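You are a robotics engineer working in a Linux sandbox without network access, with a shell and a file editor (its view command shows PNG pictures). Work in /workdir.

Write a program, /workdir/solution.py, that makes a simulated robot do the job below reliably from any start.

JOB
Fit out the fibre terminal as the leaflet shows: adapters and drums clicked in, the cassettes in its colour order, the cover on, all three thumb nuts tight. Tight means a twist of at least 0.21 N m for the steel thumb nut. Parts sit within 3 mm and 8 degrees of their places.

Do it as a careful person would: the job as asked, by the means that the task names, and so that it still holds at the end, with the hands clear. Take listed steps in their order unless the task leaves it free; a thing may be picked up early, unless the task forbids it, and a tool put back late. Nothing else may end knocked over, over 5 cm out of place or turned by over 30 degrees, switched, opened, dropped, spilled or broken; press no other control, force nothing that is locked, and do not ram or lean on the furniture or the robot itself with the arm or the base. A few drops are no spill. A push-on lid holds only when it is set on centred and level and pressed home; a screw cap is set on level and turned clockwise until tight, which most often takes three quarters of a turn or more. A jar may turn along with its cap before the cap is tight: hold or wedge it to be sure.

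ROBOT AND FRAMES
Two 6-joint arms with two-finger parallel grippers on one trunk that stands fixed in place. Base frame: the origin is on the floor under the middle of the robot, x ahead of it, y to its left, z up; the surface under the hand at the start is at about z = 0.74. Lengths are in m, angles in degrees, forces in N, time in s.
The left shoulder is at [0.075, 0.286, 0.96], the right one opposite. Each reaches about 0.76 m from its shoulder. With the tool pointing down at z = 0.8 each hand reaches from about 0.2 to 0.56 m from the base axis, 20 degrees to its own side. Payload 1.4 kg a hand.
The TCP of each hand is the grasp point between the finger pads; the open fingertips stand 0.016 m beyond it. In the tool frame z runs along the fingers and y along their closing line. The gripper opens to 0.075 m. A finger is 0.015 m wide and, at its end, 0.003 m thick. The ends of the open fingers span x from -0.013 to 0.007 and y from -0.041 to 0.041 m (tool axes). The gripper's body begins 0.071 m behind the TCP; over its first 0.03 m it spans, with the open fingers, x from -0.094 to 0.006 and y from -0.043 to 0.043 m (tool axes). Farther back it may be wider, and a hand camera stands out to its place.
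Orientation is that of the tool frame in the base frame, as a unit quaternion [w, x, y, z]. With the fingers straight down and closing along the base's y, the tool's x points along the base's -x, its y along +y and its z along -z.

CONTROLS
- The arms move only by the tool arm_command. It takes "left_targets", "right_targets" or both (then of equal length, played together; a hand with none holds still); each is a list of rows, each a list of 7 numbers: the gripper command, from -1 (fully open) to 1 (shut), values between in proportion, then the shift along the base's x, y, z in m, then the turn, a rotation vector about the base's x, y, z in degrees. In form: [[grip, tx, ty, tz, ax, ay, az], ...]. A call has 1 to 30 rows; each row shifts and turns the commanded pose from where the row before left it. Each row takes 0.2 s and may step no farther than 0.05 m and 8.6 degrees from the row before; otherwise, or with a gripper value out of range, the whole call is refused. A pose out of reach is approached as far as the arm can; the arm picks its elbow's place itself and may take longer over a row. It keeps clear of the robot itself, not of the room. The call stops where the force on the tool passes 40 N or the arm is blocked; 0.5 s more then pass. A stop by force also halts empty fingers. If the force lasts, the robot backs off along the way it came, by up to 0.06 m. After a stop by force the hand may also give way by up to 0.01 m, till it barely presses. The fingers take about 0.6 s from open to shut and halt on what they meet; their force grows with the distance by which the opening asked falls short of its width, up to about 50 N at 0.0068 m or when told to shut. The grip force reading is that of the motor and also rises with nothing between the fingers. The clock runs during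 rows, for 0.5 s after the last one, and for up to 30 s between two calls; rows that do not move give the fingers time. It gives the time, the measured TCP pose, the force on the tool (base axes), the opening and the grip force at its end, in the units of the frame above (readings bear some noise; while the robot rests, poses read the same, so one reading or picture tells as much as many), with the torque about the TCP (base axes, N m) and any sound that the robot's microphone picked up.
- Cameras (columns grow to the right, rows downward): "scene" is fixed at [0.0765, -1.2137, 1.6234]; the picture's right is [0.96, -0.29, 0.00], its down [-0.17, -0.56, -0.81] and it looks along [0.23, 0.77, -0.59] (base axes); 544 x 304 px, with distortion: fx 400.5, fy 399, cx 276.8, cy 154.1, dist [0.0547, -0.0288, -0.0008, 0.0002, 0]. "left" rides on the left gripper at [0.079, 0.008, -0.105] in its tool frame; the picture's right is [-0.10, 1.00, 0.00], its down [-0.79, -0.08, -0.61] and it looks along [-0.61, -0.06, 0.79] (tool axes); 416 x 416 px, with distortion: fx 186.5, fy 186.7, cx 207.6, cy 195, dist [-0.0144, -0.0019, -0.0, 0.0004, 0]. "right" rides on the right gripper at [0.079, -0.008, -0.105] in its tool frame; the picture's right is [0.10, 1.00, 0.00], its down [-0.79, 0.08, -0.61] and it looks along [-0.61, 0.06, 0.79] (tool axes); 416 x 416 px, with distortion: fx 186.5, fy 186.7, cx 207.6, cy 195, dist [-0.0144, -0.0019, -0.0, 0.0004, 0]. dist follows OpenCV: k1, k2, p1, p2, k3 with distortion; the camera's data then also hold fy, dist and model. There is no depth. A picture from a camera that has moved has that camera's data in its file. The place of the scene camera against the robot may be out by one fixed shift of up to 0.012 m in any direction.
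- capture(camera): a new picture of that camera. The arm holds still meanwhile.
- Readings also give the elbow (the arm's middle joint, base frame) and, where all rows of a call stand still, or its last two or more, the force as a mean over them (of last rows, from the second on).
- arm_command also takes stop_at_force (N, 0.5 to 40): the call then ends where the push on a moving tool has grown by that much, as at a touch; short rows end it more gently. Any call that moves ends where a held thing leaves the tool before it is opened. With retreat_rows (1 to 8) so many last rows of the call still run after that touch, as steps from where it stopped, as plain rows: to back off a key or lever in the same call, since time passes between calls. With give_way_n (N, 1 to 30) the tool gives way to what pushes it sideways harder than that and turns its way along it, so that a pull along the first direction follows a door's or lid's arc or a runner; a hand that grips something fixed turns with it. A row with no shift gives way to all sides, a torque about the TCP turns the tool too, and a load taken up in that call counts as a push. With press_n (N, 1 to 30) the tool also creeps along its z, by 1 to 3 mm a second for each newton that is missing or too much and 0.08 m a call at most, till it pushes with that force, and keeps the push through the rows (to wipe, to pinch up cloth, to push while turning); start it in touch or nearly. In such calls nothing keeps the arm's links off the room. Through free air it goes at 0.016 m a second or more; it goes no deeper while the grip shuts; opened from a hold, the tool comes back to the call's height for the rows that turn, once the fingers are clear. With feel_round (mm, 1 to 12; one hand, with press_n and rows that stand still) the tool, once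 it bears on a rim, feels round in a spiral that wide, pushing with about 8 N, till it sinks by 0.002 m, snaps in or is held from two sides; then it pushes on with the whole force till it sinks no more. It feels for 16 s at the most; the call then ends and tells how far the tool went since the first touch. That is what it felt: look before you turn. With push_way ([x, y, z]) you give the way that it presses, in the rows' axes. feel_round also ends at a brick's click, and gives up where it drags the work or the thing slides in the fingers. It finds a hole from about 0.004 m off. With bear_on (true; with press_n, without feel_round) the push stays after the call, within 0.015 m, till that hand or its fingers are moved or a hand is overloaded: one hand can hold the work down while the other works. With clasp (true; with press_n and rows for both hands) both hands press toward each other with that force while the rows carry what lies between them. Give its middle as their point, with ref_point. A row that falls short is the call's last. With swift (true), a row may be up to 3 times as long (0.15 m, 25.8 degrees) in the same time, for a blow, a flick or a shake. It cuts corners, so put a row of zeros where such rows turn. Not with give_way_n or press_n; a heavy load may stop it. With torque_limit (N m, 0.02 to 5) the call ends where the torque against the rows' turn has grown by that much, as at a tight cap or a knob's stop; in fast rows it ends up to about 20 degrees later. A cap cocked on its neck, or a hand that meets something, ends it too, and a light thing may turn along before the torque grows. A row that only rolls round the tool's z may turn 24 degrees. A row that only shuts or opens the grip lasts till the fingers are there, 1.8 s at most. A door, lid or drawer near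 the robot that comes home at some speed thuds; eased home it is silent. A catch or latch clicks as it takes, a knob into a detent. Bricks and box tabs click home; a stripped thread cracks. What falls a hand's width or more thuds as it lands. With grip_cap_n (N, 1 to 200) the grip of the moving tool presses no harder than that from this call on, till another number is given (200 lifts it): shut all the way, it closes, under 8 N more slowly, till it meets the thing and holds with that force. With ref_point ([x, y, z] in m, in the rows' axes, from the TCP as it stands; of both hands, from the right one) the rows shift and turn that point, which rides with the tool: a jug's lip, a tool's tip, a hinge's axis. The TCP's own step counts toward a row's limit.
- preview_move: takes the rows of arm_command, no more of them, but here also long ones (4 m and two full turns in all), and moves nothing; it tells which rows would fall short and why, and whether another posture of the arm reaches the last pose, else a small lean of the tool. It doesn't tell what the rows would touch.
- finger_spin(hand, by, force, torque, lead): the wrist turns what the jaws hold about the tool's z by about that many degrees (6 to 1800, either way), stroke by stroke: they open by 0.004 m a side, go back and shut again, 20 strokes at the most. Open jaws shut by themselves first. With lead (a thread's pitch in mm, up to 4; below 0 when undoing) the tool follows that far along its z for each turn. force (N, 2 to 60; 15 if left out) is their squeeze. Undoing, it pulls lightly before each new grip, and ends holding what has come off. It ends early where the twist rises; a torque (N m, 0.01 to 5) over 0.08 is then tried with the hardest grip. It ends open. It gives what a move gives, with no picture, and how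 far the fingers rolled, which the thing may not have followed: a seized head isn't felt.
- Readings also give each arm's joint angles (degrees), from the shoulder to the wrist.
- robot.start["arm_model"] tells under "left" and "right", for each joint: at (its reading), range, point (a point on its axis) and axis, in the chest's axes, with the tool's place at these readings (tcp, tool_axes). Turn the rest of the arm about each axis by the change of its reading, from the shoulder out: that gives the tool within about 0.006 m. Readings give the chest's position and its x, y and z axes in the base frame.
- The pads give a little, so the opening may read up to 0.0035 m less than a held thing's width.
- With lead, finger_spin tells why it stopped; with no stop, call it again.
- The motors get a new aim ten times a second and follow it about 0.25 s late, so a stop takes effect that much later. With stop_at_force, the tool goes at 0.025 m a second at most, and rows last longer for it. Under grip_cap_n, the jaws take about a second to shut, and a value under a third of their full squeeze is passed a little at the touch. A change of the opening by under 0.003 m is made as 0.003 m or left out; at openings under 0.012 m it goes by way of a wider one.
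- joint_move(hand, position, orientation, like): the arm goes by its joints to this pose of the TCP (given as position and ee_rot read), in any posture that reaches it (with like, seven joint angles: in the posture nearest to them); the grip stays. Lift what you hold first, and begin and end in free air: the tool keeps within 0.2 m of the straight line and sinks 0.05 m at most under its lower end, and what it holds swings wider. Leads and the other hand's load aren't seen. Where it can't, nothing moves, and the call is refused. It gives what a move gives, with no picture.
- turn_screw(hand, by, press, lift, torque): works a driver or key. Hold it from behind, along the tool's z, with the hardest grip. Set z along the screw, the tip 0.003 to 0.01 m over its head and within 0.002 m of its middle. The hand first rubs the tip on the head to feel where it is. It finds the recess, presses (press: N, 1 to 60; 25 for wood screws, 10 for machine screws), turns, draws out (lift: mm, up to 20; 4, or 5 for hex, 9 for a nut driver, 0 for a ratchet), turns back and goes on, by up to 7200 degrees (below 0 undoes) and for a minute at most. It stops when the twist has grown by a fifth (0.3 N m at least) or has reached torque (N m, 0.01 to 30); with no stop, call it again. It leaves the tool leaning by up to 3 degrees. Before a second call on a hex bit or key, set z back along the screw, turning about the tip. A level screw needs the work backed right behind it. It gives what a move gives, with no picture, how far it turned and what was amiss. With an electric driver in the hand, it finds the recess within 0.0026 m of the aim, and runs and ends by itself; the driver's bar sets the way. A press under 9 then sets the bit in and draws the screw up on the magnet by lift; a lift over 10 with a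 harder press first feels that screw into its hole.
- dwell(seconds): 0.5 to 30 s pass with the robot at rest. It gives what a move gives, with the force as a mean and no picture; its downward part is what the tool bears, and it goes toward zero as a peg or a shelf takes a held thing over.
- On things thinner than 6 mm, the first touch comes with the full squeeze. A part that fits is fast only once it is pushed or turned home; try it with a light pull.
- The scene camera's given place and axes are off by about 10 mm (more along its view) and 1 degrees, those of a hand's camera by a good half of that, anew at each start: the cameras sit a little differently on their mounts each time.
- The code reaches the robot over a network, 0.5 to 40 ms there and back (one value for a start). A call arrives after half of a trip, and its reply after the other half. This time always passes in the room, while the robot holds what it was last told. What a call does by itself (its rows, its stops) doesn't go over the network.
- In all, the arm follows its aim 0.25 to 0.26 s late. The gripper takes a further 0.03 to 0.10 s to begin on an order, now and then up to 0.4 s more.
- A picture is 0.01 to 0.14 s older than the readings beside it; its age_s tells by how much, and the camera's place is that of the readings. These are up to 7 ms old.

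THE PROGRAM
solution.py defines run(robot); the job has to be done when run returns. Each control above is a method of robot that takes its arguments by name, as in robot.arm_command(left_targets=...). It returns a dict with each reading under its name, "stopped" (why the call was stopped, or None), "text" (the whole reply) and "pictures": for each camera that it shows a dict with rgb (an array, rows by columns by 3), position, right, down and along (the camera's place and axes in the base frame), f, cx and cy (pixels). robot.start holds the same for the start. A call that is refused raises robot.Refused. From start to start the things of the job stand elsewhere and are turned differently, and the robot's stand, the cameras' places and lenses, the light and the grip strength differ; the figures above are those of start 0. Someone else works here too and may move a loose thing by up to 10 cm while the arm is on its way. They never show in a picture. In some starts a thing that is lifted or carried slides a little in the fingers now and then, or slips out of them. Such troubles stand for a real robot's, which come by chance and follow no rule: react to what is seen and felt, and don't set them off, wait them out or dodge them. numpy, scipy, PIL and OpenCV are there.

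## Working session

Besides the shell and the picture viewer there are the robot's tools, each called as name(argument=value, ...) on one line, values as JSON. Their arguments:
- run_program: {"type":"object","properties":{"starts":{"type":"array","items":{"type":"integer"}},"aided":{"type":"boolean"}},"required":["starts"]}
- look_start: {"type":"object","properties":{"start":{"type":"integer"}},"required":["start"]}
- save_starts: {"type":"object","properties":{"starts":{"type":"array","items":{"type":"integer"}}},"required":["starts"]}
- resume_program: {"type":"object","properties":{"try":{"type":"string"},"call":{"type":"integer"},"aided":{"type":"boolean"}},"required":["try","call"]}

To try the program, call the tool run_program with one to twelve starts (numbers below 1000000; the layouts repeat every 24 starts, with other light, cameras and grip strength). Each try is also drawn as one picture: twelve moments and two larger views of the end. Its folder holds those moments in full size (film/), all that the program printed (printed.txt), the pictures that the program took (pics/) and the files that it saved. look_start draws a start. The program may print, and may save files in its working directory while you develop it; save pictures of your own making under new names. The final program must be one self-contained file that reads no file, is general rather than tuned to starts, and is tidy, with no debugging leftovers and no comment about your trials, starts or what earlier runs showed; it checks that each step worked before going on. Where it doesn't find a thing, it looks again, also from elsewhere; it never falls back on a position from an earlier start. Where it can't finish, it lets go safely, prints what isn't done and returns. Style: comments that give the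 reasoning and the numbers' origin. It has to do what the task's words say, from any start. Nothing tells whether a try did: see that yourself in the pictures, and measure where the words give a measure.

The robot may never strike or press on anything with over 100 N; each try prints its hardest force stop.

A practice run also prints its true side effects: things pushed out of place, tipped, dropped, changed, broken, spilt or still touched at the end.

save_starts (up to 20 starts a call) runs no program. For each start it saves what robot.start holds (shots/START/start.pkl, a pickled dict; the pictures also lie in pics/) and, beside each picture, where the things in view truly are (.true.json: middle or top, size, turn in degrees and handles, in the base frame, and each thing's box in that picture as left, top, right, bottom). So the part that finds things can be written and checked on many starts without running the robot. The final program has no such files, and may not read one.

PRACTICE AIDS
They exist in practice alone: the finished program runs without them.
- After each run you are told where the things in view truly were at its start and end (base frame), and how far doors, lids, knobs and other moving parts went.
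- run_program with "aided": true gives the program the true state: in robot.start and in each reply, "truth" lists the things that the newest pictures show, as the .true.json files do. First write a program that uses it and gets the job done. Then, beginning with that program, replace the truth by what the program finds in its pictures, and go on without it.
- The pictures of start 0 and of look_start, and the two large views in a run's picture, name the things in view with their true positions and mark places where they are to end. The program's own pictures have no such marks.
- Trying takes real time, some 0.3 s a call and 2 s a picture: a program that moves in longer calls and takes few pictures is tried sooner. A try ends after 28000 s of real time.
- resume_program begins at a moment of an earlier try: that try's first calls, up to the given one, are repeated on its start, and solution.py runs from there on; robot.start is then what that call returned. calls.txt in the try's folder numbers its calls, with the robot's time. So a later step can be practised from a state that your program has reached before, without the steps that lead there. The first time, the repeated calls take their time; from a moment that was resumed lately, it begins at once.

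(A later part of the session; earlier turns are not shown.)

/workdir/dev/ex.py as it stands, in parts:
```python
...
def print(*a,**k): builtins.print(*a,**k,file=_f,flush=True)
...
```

```bash
cd /workdir; cat src/d_vision.py
```

```text
# ---------------------------------------------------------------- pictures

# Spreads (mm, radians) of what is known about a pose before a picture is fitted.
UNKNOWN = np.array([50, 50, 50, 0.3, 0.3, 0.3])
STANDING = np.array([50, 50, 1.0, 0.004, 0.004, 1.0])
LEANING = np.array([50, 50, 1.0, 0.15, 0.15, 1.0])
TABLE_COLOUR = np.array([160.0, 183, 190])  # in white light
# What will do to know a part again from close by, where the hand shades it and steel mirrors the hand.
AKIN = dict(orange="warm", brown="warm", yellow="warm", steel="grey")


class Shot:
    """One picture of a hand camera, with the state of its arm and the known things that hide the table."""

    def __init__(self, picture, arm, clutter=()):
        self.clutter = clutter
        self.rgb = np.ascontiguousarray(picture["rgb"])
        self.size = np.array(self.rgb.shape[1::-1])
        self.focal = np.array([picture["f"], picture["fy"]])
        self.centre = np.array([picture["cx"], picture["cy"]])
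        self.lens = np.array(picture["dist"], float)
        self.arm, self.q, self.opening = arm, arm.q.copy(), arm.opening
        self.refresh()

    def refresh(self):
        """Work out the camera's place anew, from what is now known about the arm."""
        self.tool = self.arm.true_pose(self.q)
        self.pose = self.tool @ self.arm.mount
        self._fingers = self._grain = self._image = self._colours = None

    @property
    def reddened(self):
        """Whether the camera's cast makes the red run over even on the table."""
        return self.arm.balance[0] < 0.65

    @property
    def image(self):
        if self._image is None:
            # A channel that has run over may be as bright as the others.
            image = (self.rgb * self.arm.balance).astype(np.float32)
            full = np.repeat(image.max(2, keepdims=True), 3, 2)
            if self.reddened:  # red then follows from the other two, as it does for the table and for yellow
                step = cv2.GaussianBlur(image[..., 1] - image[..., 2], (0, 0), 1)
                full[..., 0] = np.maximum(image[..., 0], image[..., 1] + np.minimum(0.6 * step, 3.3 * step))
            self._image = cv2.GaussianBlur(np.where(self.rgb > 250, full, image), (0, 0), 0.6)
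        return self._image

    def ground(self):
        """Logarithms of the colours on the near part of the table, where no known thing hides it."""
        points = patch(np.arange(300, 760, 8), span(560, 8), 0)
        points = points[np.linalg.norm(points - self.pose[:3, 3], axis=1) < 2 * self.pose[2, 3]]
        u, v = self.pixels(points[self.shows(points, self.clutter)]).astype(int).T
        return np.log(self.image[v, u] + 10)

    def white_balance(self):
        """Gains that undo the camera's colour cast. The table is the bluest of the large surfaces."""
        light = self.ground()
        light = light[light[:, 1] > np.median(light[:, 1]) - 0.4]
        order = np.argsort(light[:, 2] - light[:, 0])
        table = np.median(light[order[int(0.65 * len(order)):int(0.9 * len(order))]], 0)
        # Where the table's red runs over, its shaded parts tell how much that is.
        r, g, b = (np.log(np.exp(light) - 9) - np.log(np.exp(table) - 9)).T
        shaded = (abs(b - g) < 0.04) & (r < -0.03)
        if np.exp(table[0]) > 258 and shaded.any():
            table[0] += np.median((r - g)[shaded])
        gains = (TABLE_COLOUR - 10) / (np.exp(table) - 10)
        return gains / gains.prod() ** (1 / 3)

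    @property
    def fingers(self):
        """Mask of the pixels that the hand itself takes up."""
        if self._fingers is None:
            mask = np.zeros(self.rgb.shape[:2], np.uint8)
            for piece in hand_pieces(self.opening):
                corners = np.clip(self.pixels(apply(self.tool, piece)), -2000, 2000)
                cv2.fillConvexPoly(mask, cv2.convexHull((corners * 8).astype(np.int32)), 1, shift=3)
            self._fingers = cv2.dilate(mask, np.ones((3, 3))) > 0
        return self._fingers

    @property
    def grain(self):
        """Edge normals as complex numbers of twice their angle, of size near 1 at a clear edge."""
        if self._grain is None:
            gx, gy = (cv2.Sobel(self.image, -1, *d, scale=1 / 8) for d in ((1, 0), (0, 1)))
            xx, yy, xy = (cv2.GaussianBlur(g.mean(2), (0, 0), 0.5) for g in (gx * gx, gy * gy, gx * gy))
            faint = 4.0  # grey levels a pixel; the grain of a bare surface stays below it
            self._grain = (xx - yy + 2j * xy) / (xx + yy + faint ** 2) * ~self.fingers
        return self._grain

    @property
    def colours(self):
        """Masks of the colours, judged against the blue of the table to undo cast and exposure.

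        The limits part the clusters that the parts' pixels form, from full glare to shade.
        """
        if self._colours is None:
            light, ground = np.log(self.image + 10), self.ground()
            r, g, b = ground.T
            table = ground[(b - r > 0.06) & (b - r < 0.35) & (abs(2 * g - r - b - 0.09) < 0.1) & (g > 4.4)]
            if len(table) > 150:
                self.arm.table_colour = np.median(table[table[:, 1] >= np.percentile(table[:, 1], 40)], 0)
            r, g, b = np.moveaxis(light - self.arm.table_colour, -1, 0)
            cool, lime, bright = b - r, g - (r + b) / 2, (r + g + b) / 3
            warm = cool < -0.32
            green = ~warm & (lime > 0.09 + 0.3 * np.maximum(cool, 0))
            blue = ~green & (cool > 0.03) & ((lime < 0.12 * cool - 0.045) | (cool > 0.5))
            R, G, B = np.moveaxis(np.exp(light - self.arm.table_colour) * TABLE_COLOUR, -1, 0)
            yellow = warm & (G - B > 0.62 * (R - B)) & (bright > 0.1 + 0.6 * cool)
            red, dull = (cool < -0.38) & ~yellow, bright < 0.45 * cool - 0.03
            plain = ~green & ~blue & (cool > -0.38)
            either = self.reddened & warm & (self.rgb[..., 0] > 250)  # without their red, these look like yellow
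            self._colours = dict(
                green=green | either, blue=blue, yellow=yellow, orange=red & ~dull | either, brown=red & dull,
                black=plain & (bright < np.where(cool < -0.06, -0.28, -0.6)),
                pale=plain & ~yellow & (cool < -0.09) & (bright > -0.28),
                table=plain & (cool > -0.08) & (bright > -0.45))
            self._colours.update(steel=self._colours["pale"], warm=warm, plain=plain, grey=plain & (cool < -0.07),
                                 light=plain & (cool < -0.07) & (bright > -0.6))
        return self._colours

    def pixels(self, points):
        local = (points - self.pose[:3, 3]) @ self.pose[:3, :3]
        depth = np.maximum(local[..., 2], 1.0)
        x, y = local[..., 0] / depth, local[..., 1] / depth
        r = np.minimum(x * x + y * y, 4)
        k1, k2, p1, p2 = self.lens[:4]
        gain = 1 + k1 * r + k2 * r * r
        u = x * gain + 2 * p1 * x * y + p2 * (r + 2 * x * x)
        v = y * gain + 2 * p2 * x * y + p1 * (r + 2 * y * y)
        return np.stack([u, v], -1) * self.focal + self.centre

    def plan_view(self, xs, ys, z):
        """The picture laid on a level grid, and where the grid is in free view."""
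        points = np.stack(np.broadcast_arrays(xs[:, None], ys, z), -1)
        return self.sample(self.pixels(points)), self.shows(points)

    def sample(self, uv, image=None):
        return cv2.remap(self.image if image is None else image, uv.astype(np.float32), None,
                         cv2.INTER_CUBIC, borderMode=cv2.BORDER_REPLICATE)

    def shows(self, points, others=()):
        """Which points are in the picture and hidden neither by the hand nor by other things."""
        uv = self.pixels(points)
        seen = (uv > 2).all(-1) & (uv < self.size - 3).all(-1)
        u, v = np.rint(uv[seen]).astype(int).T
        seen[seen] = ~self.fingers[v, u]
        for shape, pose in others:
            back = inverse(pose)
            seen[seen] = ~shape.hides(apply(back, self.pose[:3, 3]), apply(back, points[seen]), 0.3)
        return seen

    def visible(self, shape, pose, others=()):
        edges = shape.edges(apply(inverse(pose), self.pose[:3, 3]))
        seen = self.shows(apply(pose, edges[0]), others)
        return [part[seen] for part in edges]

    def normals(self, pose, points, ways):
        """Pixels of edge points, the edges' normals there, and pixels per mm along them."""
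        uv = self.pixels(apply(pose, points))
        along = self.pixels(apply(pose, points + ways)) - uv
        scale = np.linalg.norm(along, axis=-1) + 1e-9
        return uv, along[..., ::-1] * [-1, 1] / scale[..., None], scale

    def measure(self, pose, points, ways, runs, radius):
        """For each edge point: how far the picture's edge lies off it (pixels), the weight
        of that finding, and how the point moves across its edge with a step of the pose."""
        uv, normal, scale = self.normals(pose, points, ways)
        offsets = span(radius + 0.5, 0.5)
        profile = self.sample(uv[:, None] + normal[:, None] * offsets[:, None])
        slope, offsets = profile[:, 2:] - profile[:, :-2], offsets[1:-1]
        # Averaging with the neighbours on the same edge brings out faint edges.
        joined = (runs[1:] == runs[:-1]).astype(np.float32)
        total = slope.copy()
        total[1:] += slope[:-1] * joined[:, None, None]
        total[:-1] += slope[1:] * joined[:, None, None]
        g = np.sqrt((total ** 2).mean(2)) / (1 + np.r_[0, joined] + np.r_[joined, 0])[:, None]
        peak = (g[:, 1:-1] >= g[:, :-2]) & (g[:, 1:-1] > np.maximum(g[:, 2:], 2))
        appeal = peak * np.sqrt(g[:, 1:-1]) * np.exp(-0.5 * (offsets[1:-1] / (0.6 * radius)) ** 2)
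        best, row, found = appeal.argmax(1) + 1, np.arange(len(g)), peak.any(1)
        a, b, c = g[row, best - 1], g[row, best], g[row, best + 1]
        off = found * (offsets[best] + 0.25 * (a - c) / np.minimum(a - 2 * b + c, -1e-6))
        weight = found * np.minimum(b / 20, 1) * np.minimum(scale, 1)
        relative = inverse(self.pose) @ pose
        local = apply(relative, points)
        pull = normal * self.focal / local[:, 2:]
        pull = np.c_[pull, -(pull * local[:, :2]).sum(1) / local[:, 2]] @ relative[:3, :3]
        return off, weight, np.c_[pull, np.cross(points, pull)]

    def fit(self, shape, pose, spread, radii=(3, 2, 2, 1.5), others=()):
        """The pose near the given one that lays the shape's edges on the picture's, and the
        share of its edge points that then lie within 0.8 pixel of one.

        The spread is six numbers in the shape's axes, or six steps that are each as likely.
        """
        anchor, spread = pose, np.diag(spread) if np.ndim(spread) == 1 else np.array(spread)
        prior = np.linalg.inv(spread.T @ spread)
        for i, radius in enumerate(radii):
            if i % 3 == 0:
                edges = self.visible(shape, pose, others)
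            if len(edges[0]) < 12:
                return pose, 0.0
            off, weight, J = self.measure(pose, *edges, radius)
            step, back = np.zeros(6), prior @ step_to(pose, anchor)
            for width in (0.6, 0.25, 0.2, 0.2):
                w = weight / (1 + ((off - J @ step) / (radius * width)) ** 2) ** 1.5
                step = np.linalg.solve(J.T @ (J * w[:, None]) + prior, J.T @ (w * off) + back)
            pose = nudged(pose, step)
        return pose, float(np.mean((abs(off - J @ step) < 0.8) & (weight > 0)))

    def scan(self, shape, poses, others=(), most=160):
        """How well the shape's edges agree with the picture at each of many similar poses."""
        points, ways, _ = self.visible(shape, poses[len(poses) // 2], others)
        if len(points) < 12:
            return np.zeros(len(poses))
        thinned = slice(None, None, len(points) // most + 1)
        uv, normal, _ = self.normals(poses, points[thinned], ways[thinned])
        u, v = np.moveaxis(np.clip(np.rint(uv), 0, self.size - 1).astype(int), -1, 0)
        return (self.grain[v, u] * (normal[..., 0] - 1j * normal[..., 1]) ** 2).real.mean(-1)

    def search(self, shape, poses, spread, others=(), tries=3, radii=(3, 2, 2, 1.5)):
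        """Fit from the most promising of many poses; the best result and its share of edges."""
        scores = self.scan(shape, poses, others)
        corners = self.pixels(apply(poses, [shape.low, shape.high])).reshape(len(poses), -1)
        results = []
        for _ in range(tries):
            i = scores.argmax()
            results.append(self.fit(shape, poses[i], spread, radii, others))
            scores[abs(corners - corners[i]).max(1) < 3] = -1
        return max(results, key=lambda result: result[1])


def best_oblong(field, xs, ys, half, border, yaws):
    """Pose of the oblong that holds most of a field (+1 to -1 on a level grid) and
    has least of it in a border, between the given distances, round it."""
    reach = span(np.hypot(*half) + border[1], xs[1] - xs[0])
    grid = np.stack(np.broadcast_arrays(reach[:, None], reach, 0), -1)
    found = []
    for yaw in np.multiply(yaws, DEG):
        beyond = (abs(grid @ rot(2, yaw))[..., :2] - half).max(-1)
        inside, outside = beyond < 0, (beyond > border[0]) & (beyond < border[1])
        kernel = inside / inside.sum() - 0.7 * outside / outside.sum()
        score = cv2.filter2D(field.astype(np.float32), -1, kernel.astype(np.float32), borderType=cv2.BORDER_CONSTANT)
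        i, j = np.unravel_index(score.argmax(), score.shape)
        found.append((score[i, j], xs[i], ys[j], yaw))
    return flat(*max(found)[1:])


def find_housing(shot):
    """The housing's pose in a picture from above, or None.

    It is sought as a pale, colourless oblong on the blue table; the fit of its
    inner ribs and pins then tells it from the leaflet and shows how it is turned.
    """
    xs, ys = np.arange(200, 900, 6), np.arange(-500, 500, 6)
    view, seen = shot.plan_view(xs, ys, 15)
    blueness = (view[..., 2] - view[..., 0]) / (view.mean(-1) + 10)
    pale = (blueness < np.percentile(blueness[seen], 75) / 3) & (view.min(-1) > 90)
    pale &= np.hypot(xs[:, None] - shot.pose[0, 3], ys - shot.pose[1, 3]) < 1.3 * shot.pose[2, 3] + 150
    field = np.where(pale, 1, -1) * seen * (xs[:, None] < 800)
    guess = best_oblong(field, xs, ys, HOUSING.half, (5, 25), range(0, 180, 6))
    results = [(guess, 0)]

    def attempt(pose, reach, tries):
        if results[0][1] < 0.75:
            results.append(refind_housing(shot, pose, reach, tries=tries))
            results.sort(key=lambda result: -result[1])

    # The oblong may be 50 mm off where the picture cuts a part of the housing away.
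    for shift in sorted(patch(span(45, 45), span(45, 45), 0), key=np.linalg.norm):
        for quarter in range(4):
            attempt(moved(guess, shift) @ flat(0, 0, quarter * 90 * DEG), 25, 2)
    # Before calibration the table may seem tipped by 6 degrees and 25 mm too high or low.
    doubts = [sign * size * np.eye(6)[i] for i, size in ((2, 15), (3, 5 * DEG), (4, 5 * DEG)) for sign in (1, -1)]
    for (pose, _), doubt in itertools.product(results[:6], doubts):
        attempt(slid_along_view(shot, pose, doubt), 10, 1)
    pose, share = results[0]
    DEV.fit(shot, 'housing', pose, share, 'find')  #dbg
    return pose if share > 0.7 else None


def slid_along_view(shot, pose, step):
    """The pose after a step, put back on its line of sight."""
    eye, changed = shot.pose[:3, 3], nudged(pose, step)
    sight = pose[:3, 3] - eye
    return frame(eye + sight * (changed[2, 3] - eye[2]) / sight[2], changed[:3, :3])


def refind_housing(shot, guess, reach, others=(), tries=3, shape=HOUSING.shape):
    """Fit the housing within reach (mm) and reach / 4 degrees of a guess, however it is tipped."""
    poses = around(guess, span(reach, 2.5), span(reach / 4, 1.5))
    return shot.search(shape, poses, UNKNOWN, others, tries, (6, 5, 4, 3, 2, 2, 1.5))


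def paint_match(shot, kind, poses, others=(), akin=False):
    """How well the kind's colours lie at each pose, up to 1, and how much of it would be in view (1 is ample).

    Its marks should show their colours, and a border round the first should not.
    """
    def hits(colour, points):
        points = apply(poses, points)
        seen = shot.shows(points, others)
        u, v = np.moveaxis(np.rint(shot.pixels(points) * seen[..., None]).astype(int), -1, 0)
        return np.array([shot.colours[AKIN.get(colour, colour) if akin else colour][v, u] & seen, seen])

    def share(hit, seen):
        return hit.sum(1) / np.maximum(seen.sum(1), 1), seen.mean(1)

    colour, points = kind.marks[0]
    ways = circle(24) if kind.round else circle(24) / abs(circle(24)).max(1, keepdims=True)
    border = (points.mean(0) + ways * (np.ptp(points, axis=0) / 2 + 7)) * [1, 1, 0]
    top, foot = (hits(colour, border + (LID if kind is COVER else z) * UP) for z in (kind.height, 0))
    # On the camera's side the part's flank shows, so there the border lies at its foot.
    # From close by it is less clear which side that is, and both heights have to agree.
    middle = apply(poses, [points.mean(0)])
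    facing = ((apply(poses, border) - middle) * (shot.pose[:3, 3] - middle))[..., :2].sum(-1) > 0
    spill, border_seen = share(*(top & foot if akin else np.where(facing, foot, top)))
    shares, seen = np.array([share(*hits(colour, points)) for colour, points in kind.marks]).transpose(1, 0, 2)
    in_view = np.min([seen.min(0) / 0.5, seen[0] / 0.8, border_seen / 0.6], 0)
    return (shares[0] + shares.mean(0)) / 2 - 2 * spill, in_view


def best_painted(shot, kind, poses, others=(), akin=False):
    """The middle one of the poses at which the kind's colours lie best, and its match."""
    match = paint_match(shot, kind, poses, others, akin)[0]
    best = np.flatnonzero(match > match.max() - 0.03)
    corners = apply(poses[best], kind.corners).reshape(len(best), -1)
    i = best[np.linalg.norm(corners - corners.mean(0), axis=1).argmin()]
    return poses[i], match[i]


def spot(shot, kind, z, others=()):
    """Poses at the height z where the picture shows the kind's colours, with their matches."""
    colour, points = kind.marks[0]
    middle = points.mean(0)
    size = np.sqrt(np.prod(np.ptp(points[:, :2], axis=0) + 4))
    reach = span(max(1.3 * shot.pose[2, 3], 280), 2)
    xs, ys = (shot.pose[i, 3] + reach for i in (0, 1))
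    grid = np.stack(np.broadcast_arrays(xs[:, None], ys, z + middle[2]), -1)
    mask = shot.sample(shot.pixels(grid), shot.colours[colour].astype(np.float32)) * shot.shows(grid)
    blobs = cv2.GaussianBlur(mask, (0, 0), size / 7) - 0.8 * cv2.GaussianBlur(mask, (0, 0), size / 3.5)
    peaks = np.argwhere((blobs == cv2.dilate(blobs, np.ones((9, 9)))) & (blobs > 0.2))
    found = []
    for i, j in sorted(peaks, key=lambda peak: -blobs[tuple(peak)])[:2 * kind.count + 8 + 40 * shot.reddened]:
        turns = [0] if kind.round else span(175, 7) if kind is COVER else span(85, 15)
        step = max(3, size / 10)
        poses = around(flat(xs[i], ys[j], 0, z), span(max(3 * step, 11), step), turns) @ frame(-middle * [1, 1, 0])
        pose, match = best_painted(shot, kind, poses)
        if match > 0.2:
            poses = around(pose, span(step, step / 3), [0] if kind.round else span(12, 3))
            pose = best_painted(shot, kind, poses)[0]
            match, seen = (value[0] for value in paint_match(shot, kind, pose[None], others))
            # What is half hidden, as behind the housing, has to match better.
            found += [(match, pose)] if match > (0.35 if seen > 1 else 0.6 if seen > 0.55 else 1) else []
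    found.sort(key=lambda spot: -spot[0])
    return [spot for i, spot in enumerate(found) if all(apart(spot[1], p) > 1.4 * kind.radius for _, p in found[:i])]


# ------------------------------------------------------------ fallen parts

class Clues:
    """What a picture shows of a part that may lie any way up, once the known things are discounted."""

    def __init__(self, shot, kind, known):
        self.shot, self.kind = shot, kind
        self.points, self.normals, colours = kind.skin
        names, self.coats = np.unique([AKIN.get(colour, colour) for colour in colours], return_inverse=True)
        self.paint = np.array([np.where(shot.colours[name], 1.0, -1.0) * ~shot.fingers for name in names])
        fresh = (self.paint > 0) & (names != "plain")[:, None, None]
        lines, taken = np.zeros((2, *shot.fingers.shape), np.uint8)
        for thing in known:
            outline = np.zeros_like(taken)
            corners = np.clip(shot.pixels(apply(thing.place, thing.kind.corners)), -2000, 2000)
            cv2.fillConvexPoly(outline, cv2.convexHull(corners.astype(np.int32)), 1)
            if not thing.seat and thing.kind not in (HOUSING, COVER):  # its place is less well known
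                outline = cv2.dilate(outline, np.ones((9, 9)))
            colours = {*thing.kind.skin[2], *(("light", "yellow") if thing.kind is COVER else ())}
            fresh[np.isin(names, [AKIN.get(colour, colour) for colour in colours])] &= outline == 0
            if thing.kind in (HOUSING, COVER):
                edges = apply(thing.pose, shot.visible(thing.kind.shape, thing.pose)[0])
                u, v = shot.pixels(edges).round().astype(int).T
                lines[v, u] = 1
            else:
                taken |= outline
        self.fresh = fresh.any(0)
        # The shade along a wall is a broad slope, which taking off the neighbourhood's mean does away with.
        real, imaginary = (cv2.GaussianBlur(part, (0, 0), 3) for part in (shot.grain.real, shot.grain.imag))
        grain = shot.grain - real - 1j * imaginary
        self.grain = 1.3 * grain * (1 - cv2.dilate(lines, np.ones((3, 3))))
        odd = 1.5 * abs(grain) ** 2 * (1 - cv2.dilate(lines | taken | shot.fingers, np.ones((5, 5))))
        own = cv2.dilate((self.paint[names != "plain"] > 0).any(0).astype(np.uint8), np.ones((3, 3)))
        self.hint = (odd * own + self.fresh).astype(np.float32)
        self.screens = [(thing.kind.shape, thing.place) for thing in known if thing.kind is not COVER]
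        self.size = np.prod(np.ptp(self.points, axis=0)) ** (1 / 3)

    def votes(self, points):
        """How much each point looks like the part's middle, and whether it is in view."""
        shot = self.shot
        blur = self.size / 3 * shot.focal[0] / np.linalg.norm(points - shot.pose[:3, 3], axis=1).min()
        blobs = cv2.GaussianBlur(self.hint, (0, 0), blur) - 0.5 * cv2.GaussianBlur(self.hint, (0, 0), 3 * blur)
        seen = shot.shows(points)
        u, v = np.rint(shot.pixels(points) * seen[:, None]).astype(int).T
        return np.sqrt(np.maximum(blobs[v, u], 0)) * seen, seen

    def rate(self, pose, reach):
        """How well the part's edges and colours agree with the picture within reach (mm) of
        this pose, across the line of sight, and the place of its middle where they do best."""
        shot, middle = self.shot, apply(pose, self.kind.middle)
        sight = middle - shot.pose[:3, 3]
        ways = np.linalg.svd(sight[None])[2][1:]
        shifts = np.transpose(mesh(*[span(reach, reach / 5)] * 2)) @ ways
        moves = shot.pixels(middle + shifts) - shot.pixels(middle)

        def at(uv):
            return np.rint(np.clip(uv + moves[:, None], 0, shot.size - 1)).astype(int).T[::-1]

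        # Edges count by the pixels that they take up, so that more of them explain more.
        points, ways, _ = self.kind.shape.edges(apply(inverse(pose), shot.pose[:3, 3]))
        uv, normal, _ = shot.normals(pose, points, ways)
        pixel = np.linalg.norm(sight) / shot.focal[0]
        once = np.unique(np.rint(uv * min(1, 2 * pixel) / 2) @ [1, 1j], return_index=True)[1]
        edges = ((normal[once, 0] - 1j * normal[once, 1]) ** 2 @ self.grain[tuple(at(uv[once]))]).real
        edges /= np.sqrt(len(once) * 6 * self.kind.radius / max(1, 2 * pixel))
        # Its own colours should fill its outline, and not spill over it.
        facing = -self.normals @ pose[:3, :3].T @ sight / np.linalg.norm(sight)
        front = np.flatnonzero(facing > 0.2)[::2]
        v, u = at(shot.pixels(apply(pose, self.points[front])))
        inside = facing[front] @ self.paint[self.coats[front, None], v, u]
        outward = circle(24)[:, :2]
        border = uv[(uv @ outward.T).argmax(0)]
        border = np.vstack([border + 2.5 * outward, (border + np.roll(border, 1, 0)) / 2 + 2.5 * outward])
        scores = edges + 0.3 * inside / facing[front].sum() - 0.4 * self.fresh[tuple(at(border))].mean(0)
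        return scores.max(), middle + shifts[scores.argmax()]

    def sureness(self, pose):
        """The share of its edges that the picture shows, less what it lacks of its colours, and
        more where they are not those of a known thing."""
        spread = np.repeat([2, 2 * DEG], 3)
        pose, share = self.shot.fit(self.kind.shape, pose, spread, (2, 1.5), self.screens)
        points = apply(pose, self.points)
        front = ((self.shot.pose[:3, 3] - points) * (self.normals @ pose[:3, :3].T)).sum(1) > 0
        front &= self.shot.shows(points, self.screens)
        u, v = np.rint(self.shot.pixels(points[front])).astype(int).T
        DEV.fit(self.shot, self.kind.name, pose, share, 'lie')  #dbg
        painted, fresh = np.sum([self.paint[self.coats[front], v, u] > 0, self.fresh[v, u]], 1) / (front.sum() + 1)
        return share - 0.5 * max(0.7 - painted, 0) + 0.15 * fresh


def crossing(clues, points):
    """The point nearest to the lines of sight through these, one in each picture."""
    ways = np.array([point - clue.shot.pose[:3, 3] for clue, point in zip(clues, points)])
    across = 1.002 * np.eye(3) - ways[:, :, None] * ways[:, None] / (ways ** 2).sum(1)[:, None, None]
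    return np.linalg.solve(across.sum(0), np.einsum("nij,nj->i", across, points))


def resting_heights(bases, points):
    """The least and the greatest height of the underside of a part at each point: it lies on
    the table, on the loose cover, or anywhere in the housing, which is the first of the bases."""
    heights = np.zeros(np.shape(points)[:-1] + (2,)) + (0, 4)
    for cover in bases[1:]:
        heights[COVER.beyond(cover.pose, points) < 0] = LID, LID + 4
    heights[HOUSING.beyond(bases[0].pose, points) < 8] = FLOOR, 70
    return heights


def best_lie(clues, points, attitudes, reach, bases):
    """The pose of a part near one of these points, by improving on the best of these attitudes.

    On the table it lies on a face; in the housing it may lean on things, but not be in them.
    """
    kind, chance, housing = clues[0].kind, np.random.default_rng(0), bases[0].pose
    eye = np.mean([clue.shot.pose[:3, 3] for clue in clues], 0)

    def grounded(R, middle):
        lowest = middle[2] + ((kind.skin[0] - kind.middle) @ R[2]).min() - 0.5
        rise = np.clip(lowest, *resting_heights(bases, middle)) - lowest
        return middle + (eye - middle) * rise / (eye - middle)[2]

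    def rated(R, middle, reach):
        pose = frame(grounded(R, middle) - R @ kind.middle, R)
        scores, places = zip(*[clue.rate(pose, reach) for clue in clues])
        faces = [R[2, 2], np.hypot(*R[2, :2])] if kind.round else R[2]
        askew = min(np.arccos(min(np.abs(faces).max(), 1)) / DEG, 15)
        askew *= 0.002 if HOUSING.beyond(housing, middle) < 8 else 0.008
        middle = grounded(R, crossing(clues, places))
        skin = apply(inverse(housing) @ frame(middle, R), kind.skin[0][::13] - kind.middle)
        return np.mean(scores) - askew - 0.3 * np.mean(np.clip(-3 * HOUSING.hull.distance(skin), 0, 4)), R, middle

    results = [rated(R, point, reach) for point in points for R in attitudes]
    if kind.round:  # its rim may stand out more than its middle, so the first attitude is tried all round too
        results += [rated(attitudes[0], point + 2 * reach * way, reach) for point in points for way in circle(6)]
    for turn, reach, count in ((0, 3, 60), (8, 3 + reach / 10, 12), (5, 2.5, 6), (3, 2, 3), (2, 2, 1)):
        results = sorted(results, key=lambda result: -result[0])[:count]
        for i, (_, R, middle) in enumerate(results):
            results[i] = rated(R, middle, reach)
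            for step in chance.normal(0, turn * DEG, (10 * bool(turn), 3)):
                _, R, middle = results[i]
                results[i] = max(results[i], rated(rot_by(step) @ R, middle, reach), key=lambda result: result[0])
    _, R, middle = results[0]
    DEV('rate', results[0][0])  #dbg
    return frame(middle - R @ kind.middle, R)


def all_attitudes(kind):
    """Attitudes 22.5 degrees apart; those that the part's symmetry makes alike come once."""
    attitudes = []
    for lean in np.arange(9) * 22.5 * DEG:
        count = 1 if kind.round else max(1, 2 * round(4 * np.sin(lean)))
        yaws = [0] if kind.round and abs(np.sin(lean)) < 0.1 else np.arange(16) * 22.5 * DEG
        attitudes += [rot(2, yaw) @ rot(1, lean) @ rot(2, i * np.pi / count) for yaw in yaws for i in range(count)]
    return attitudes
```

```bash
cd /workdir; cat dev/ux.py dev/cs.py; grep -n -i "setback\|Not done\|fitted out" runs/034_start407/printed.txt | head -80
```

```text
"offline replay of a run without logs: j=cal(run); j.seek(call); perception then gets the logged pictures in turn"
from lib import *; import lib,glob,os,json,pickle,io,sys,mock
from u import *; from ba2 import overlay
class End(BaseException): pass
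class Replay(Job):
    def __init__(s,run):
        d=f'/workdir/runs/{run}'; s.run=run
        P=sorted((int(os.path.basename(f).split('_')[0]),f) for f in glob.glob(d+'/pics/*t.png'))[2:]
        L=[l.split() for l in open(d+'/calls.txt') if l[0].isdigit()]; C=[(int(l[0]),float(l[1])) for l in L if l[3]=='capture']
        s.P=[(c,t,f) for (c,t),(_,f) in zip(C,P)]; s.i=0; s.open=75.
        super().__init__(mock.Rb); s.nominal={a.name:a.bracket for a in s.arms}
        class R: start=dict(pictures={n:s.pic(f'{d}/pics/000_{n}.png') for n in SHOULDERS})
        for a in s.arms: a.robot=R; s.pose_arm(a,R.start['pictures'][a.name])
    def pic(s,f): return dict(json.load(open(f[:-3]+'json')),rgb=cv2.imread(f)[...,::-1])
    def pose_arm(s,a,p):
        R=Rotation.from_matrix(np.transpose([p[k] for k in('right','down','along')])).as_matrix()
        a.q=backward(a.shoulder,frame(np.multiply(p['position'],1e3)-TABLE,R)@inverse(s.nominal[a.name]))[0]; a.opening=s.open
    def seek(s,call): s.i=next(i for i,p in enumerate(s.P) if p[0]>=call)
    def travel(s,arm,goal,opening=None): s.want=goal; s.parked=set(s.arms)-{arm}
    def park(s,a): pass
    def look(s,arm=None):
        c,t,f=s.P[s.i]; s.i+=1; a=next(a for a in s.arms if a.name in os.path.basename(f)); p=s.pic(f); s.pose_arm(a,p); DEV.n,DEV.clock=c,t
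        if arm is not None and (a is not arm or apart(a.tool,s.want)>25): DEV('DIVERGED',a.name,DEV.xyw(a.tool),DEV.xyw(s.want))
        shot=Shot(p,a,[(t.kind.hull if t.kind is COVER else t.kind.shape,t.place) for t in s.obstacles()]); shot.call=c; return shot
    def at(s,call,opening=75.): s.seek(call); s.open=opening; r=s.look(); s.open=75.; return r
    def fill(s,H,upto):
        "all seats before the named one are done"
        s.housing.pose=H; s.things=[]
        for seat in sum(s.steps,[]):
            if seat.name==upto: break
            s.things.append(Thing(seat.kind,np.eye(4))); s.assign(seat,s.things[-1]); seat.fast=True
def cal(run):
    j=Replay(run); f=f'/tmp/cal_{run}.pkl'; K={k.name:k for k in KINDS}
    if not os.path.exists(f):
        o,DEV.f=DEV.f,io.StringIO(); j.get_bearings(); print('diverged',DEV.f.getvalue().count('DIVERGED')); DEV.f=o
        pickle.dump(dict(i=j.i,sv=j.surveys,H=j.housing.pose,table=j.table,strip=j.strip.pose,leaflet=j.leaflet.pose,things=[(t.kind.name,t.pose) for t in j.things],arms=[{k:getattr(a,k) for k in('offsets','lean','bracket','balance','table_colour')} for a in j.arms]),open(f,'wb'))
    d=pickle.load(open(f,'rb')); j.i,j.surveys,j.housing.pose,j.table=d['i'],d['sv'],d['H'],d['table']; j.strip=Thing(STRIP,d['strip']); j.leaflet=Thing(LEAFLET,d['leaflet']); j.fixtures[1:]=[j.strip,j.leaflet]
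    j.things=[Thing(K[n],p) for n,p in d['things']]
    for a,v in zip(j.arms,d['arms']): vars(a).update(v)
    return j
def show(shot,items,k=2,crop=420,text=''):
    im=overlay(shot,[(kind.shape,T) for kind,T in items],k,crop if crop<416*k else None,rad=.7); cv2.putText(im,f'{shot.call} {text}',(3,14),0,.45,(255,255,0),1,cv2.LINE_AA); return im
if __name__=='__main__':
    for r in sys.argv[1:]:
        j=cal(r); print(r,DEV.xyw(j.housing.pose),np.ravel(j.table),DEV.xyw(j.strip.pose),[k.name for k in j.missing],[(a.offsets/DEG).round(1) for a in j.arms])
"contact sheet of a run without logs: python cs.py RUN t0 t1 [step] [size] [n]   or   RUN c c1 c2 ..."
import sys,glob,os,cv2,numpy as np,json
run=sys.argv[1]; d=f'/workdir/runs/{run}'
T={int(l.split()[0]):float(l.split()[1]) for l in open(d+'/calls.txt') if l[0].isdigit()}
P=sorted((int(os.path.basename(f).split('_')[0]),f) for f in glob.glob(d+'/pics/*t.png'))[2:]
C=[int(l.split()[0]) for l in open(d+'/calls.txt') if l.split()[-1]=='capture']; P=[(c,f) for c,(_,f) in zip(C,P)]
o=dict(a.split('=') for a in sys.argv if '=' in a); A=[a for a in sys.argv[2:] if '=' not in a]
if A[0]=='c': sel=[p for p in P if p[0] in map(int,A[1:])]
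else: sel=[p for p in P if float(A[0])<=T.get(p[0],0)<=float(A[1])][::int(o.get('step',1))]
s=int(o.get('s',260)); n=int(o.get('n',6)); ims=[]
for c,f in sel[:int(o.get('max',30))]:
    im=cv2.imread(f)
    if 'crop' in o: x,y,w=map(int,o['crop'].split(',')); im=im[y:y+w,x:x+w]
    im=cv2.resize(im,(s,s),interpolation=cv2.INTER_AREA if s<im.shape[0] else cv2.INTER_CUBIC); cv2.putText(im,f'{c} {T[c]:.0f}s {os.path.basename(f).split("_")[1][0]}',(2,13),0,.45,(0,255,255),1,cv2.LINE_AA); ims.append(im)
print(len(sel),'pictures')
while len(ims)%n: ims.append(ims[0]*0)
cv2.imwrite('/workdir/v/a.png',np.vstack([np.hstack(ims[i:i+n]) for i in range(0,len(ims),n)]))
1:Setback: the left arm: stopped in row 5 (left hand): the held thing left the tool; the commanded pose is now the measured one
2:Setback: the splitter has left the fingers
3:Setback: there is no better place for the housing
4:Setback: there is no better place for the housing
5:Setback: there is no better place for the housing
6:Setback: the right cover nut does not take its thread
7:Setback: the right cover nut does not take its thread
8:Setback: the right cover nut does not take its thread
9:Setback: the right cover nut cannot be fitted as it is held
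10:Setback: the right cover nut does not take its thread
11:Setback: the right arm: stopped in row 5 (right hand): the held thing left the tool; the commanded pose is now the measured one
12:Setback: the thumb nut has left the fingers
13:Setback: the thumb nut is out of reach
14:Setback: the right camera cannot get a view
15:Setback: the thumb nut was not gripped properly
16:Setback: the thumb nut was not gripped properly
17:Setback: the thumb nut was not gripped properly
18:Setback: the thumb nut is out of reach
19:Setback: the right camera cannot get a view
20:Setback: the thumb nut cannot be taken as planned
21:Setback: the thumb nut cannot be taken as planned
22:Setback: the thumb nut is not where it was
23:Setback: the thumb nut is out of reach
24:Setback: the thumb nut is out of reach
25:Setback: the right camera cannot get a view
26:Not done: right cover nut
```

```bash
cd /workdir; ls runs/034_start398 runs/034_start398/film; python - <<'E'
import cv2,glob,os,numpy as np
ims=[]
for s in range(396,408):
    P=sorted((int(os.path.basename(f).split('_')[0]),f) for f in glob.glob(f'runs/034_start{s}/pics/*t.png'))
    im=cv2.imread(P[-1][1]); cv2.putText(im,str(s),(3,16),0,.6,(0,255,255),2); ims.append(im)
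cv2.imwrite('v/a.png',np.vstack([np.hstack(ims[i:i+4]) for i in range(0,12,4)]))
E
```

```text
runs/034_start398:
calls.txt
film
film.png
pics
printed.txt
solution.py

runs/034_start398/film:
00_0s.png
01_57s.png
02_112s.png
03_224s.png
04_358s.png
05_548s.png
06_758s.png
07_985s.png
08_1211s.png
09_1497s.png
10_1855s.png
11_2265s.png
```

View /workdir/v/a.png

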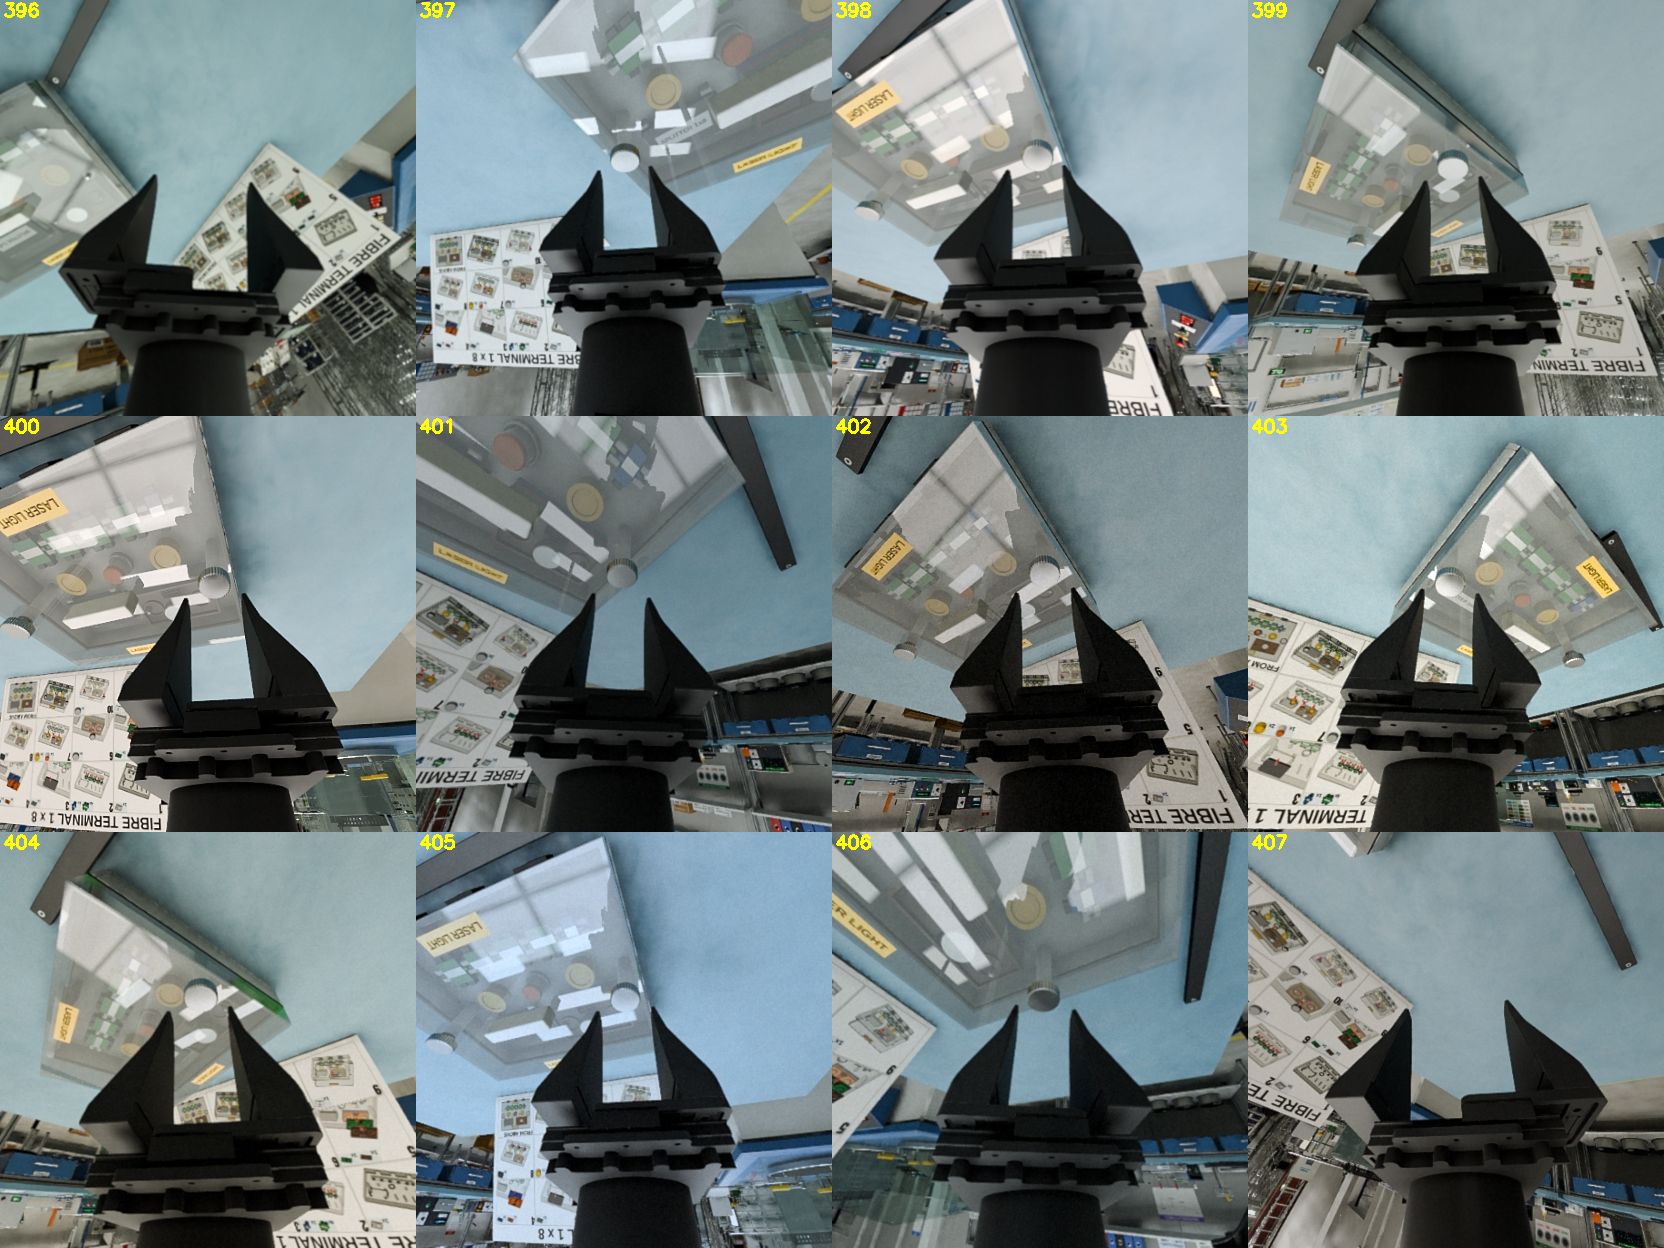

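```bash
cd /workdir; python - <<'E'
import cv2,glob,os,numpy as np
ims=[]
for s in (397,401,404,406):
    im=cv2.imread(f'runs/034_start{s}/film.png'); print(im.shape)
    f=sorted(glob.glob(f'runs/034_start{s}/film/*'))[-1]; im=cv2.imread(f); print(f,im.shape)
    cv2.putText(im,str(s),(3,16),0,.6,(0,255,255),2); ims.append(im)
cv2.imwrite('v/a.png',np.vstack([np.hstack(ims[i:i+2]) for i in range(0,4,2)]))
E
```

```text
(1000, 1280, 3)
runs/034_start397/film/11_2664s.png (400, 640, 3)
(1000, 1280, 3)
runs/034_start401/film/11_2661s.png (400, 640, 3)
(1000, 1280, 3)
runs/034_start404/film/11_2369s.png (400, 640, 3)
(1000, 1280, 3)
runs/034_start406/film/11_2435s.png (400, 640, 3)
```

View /workdir/runs/034_start397/film.png

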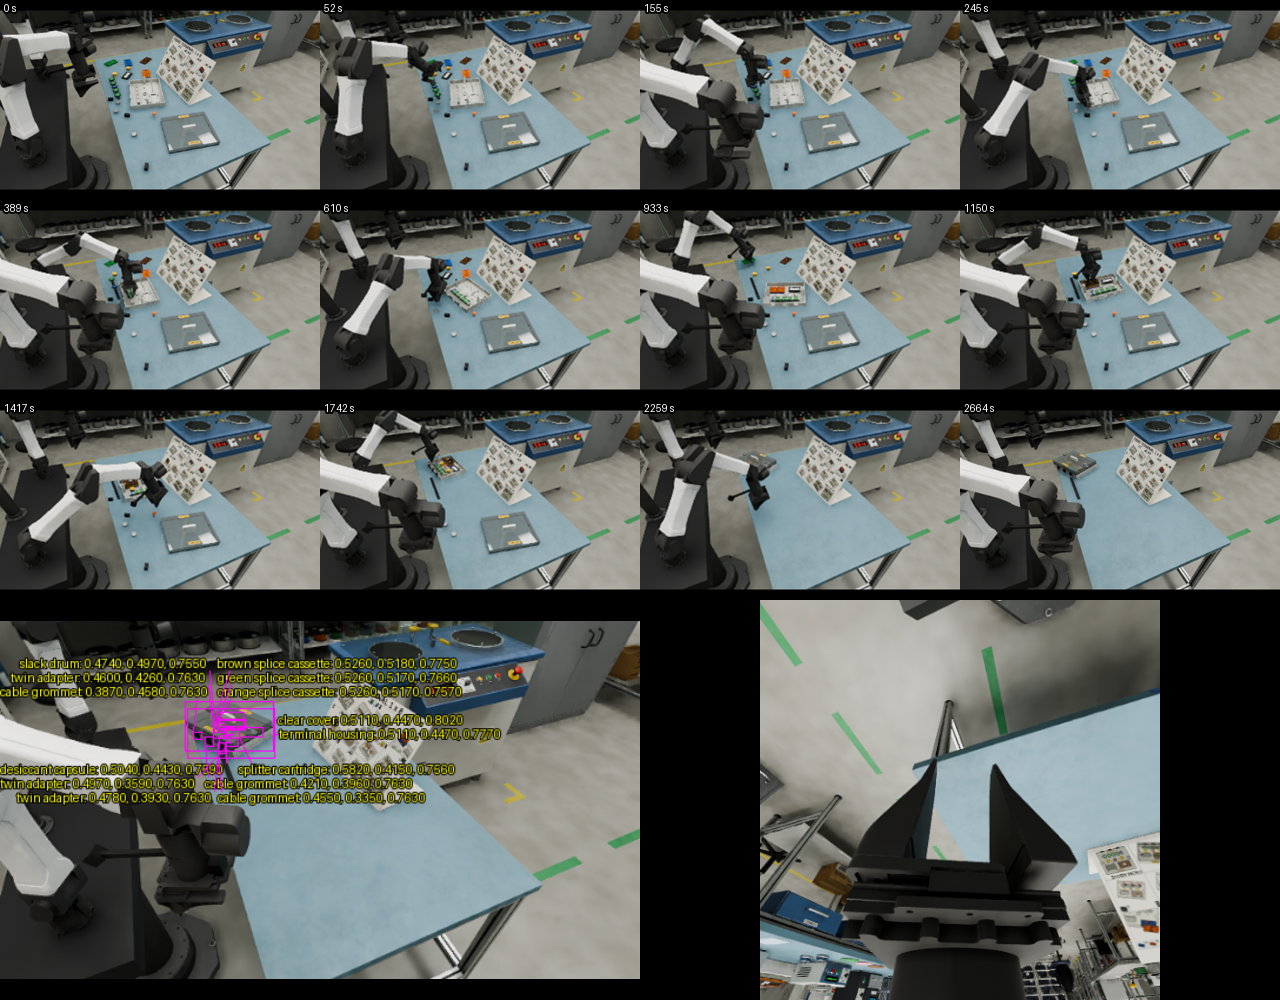

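```bash
cd /workdir; python - <<'E'
import cv2,glob,os,numpy as np
rows=[]
for s in (397,401,404,406):
    P=sorted((int(os.path.basename(f).split('_')[0]),f) for f in glob.glob(f'runs/034_start{s}/pics/*t.png'))
    ims=[]
    for c,f in P[-36::4][:7]:
        im=cv2.resize(cv2.imread(f)[:260,60:360],(270,234),interpolation=cv2.INTER_AREA); cv2.putText(im,f'{s} {c}',(3,16),0,.5,(0,255,255),1); ims.append(im)
    rows.append(np.hstack(ims))
cv2.imwrite('v/a.png',np.vstack(rows))
E
```

```text
(no output)
```

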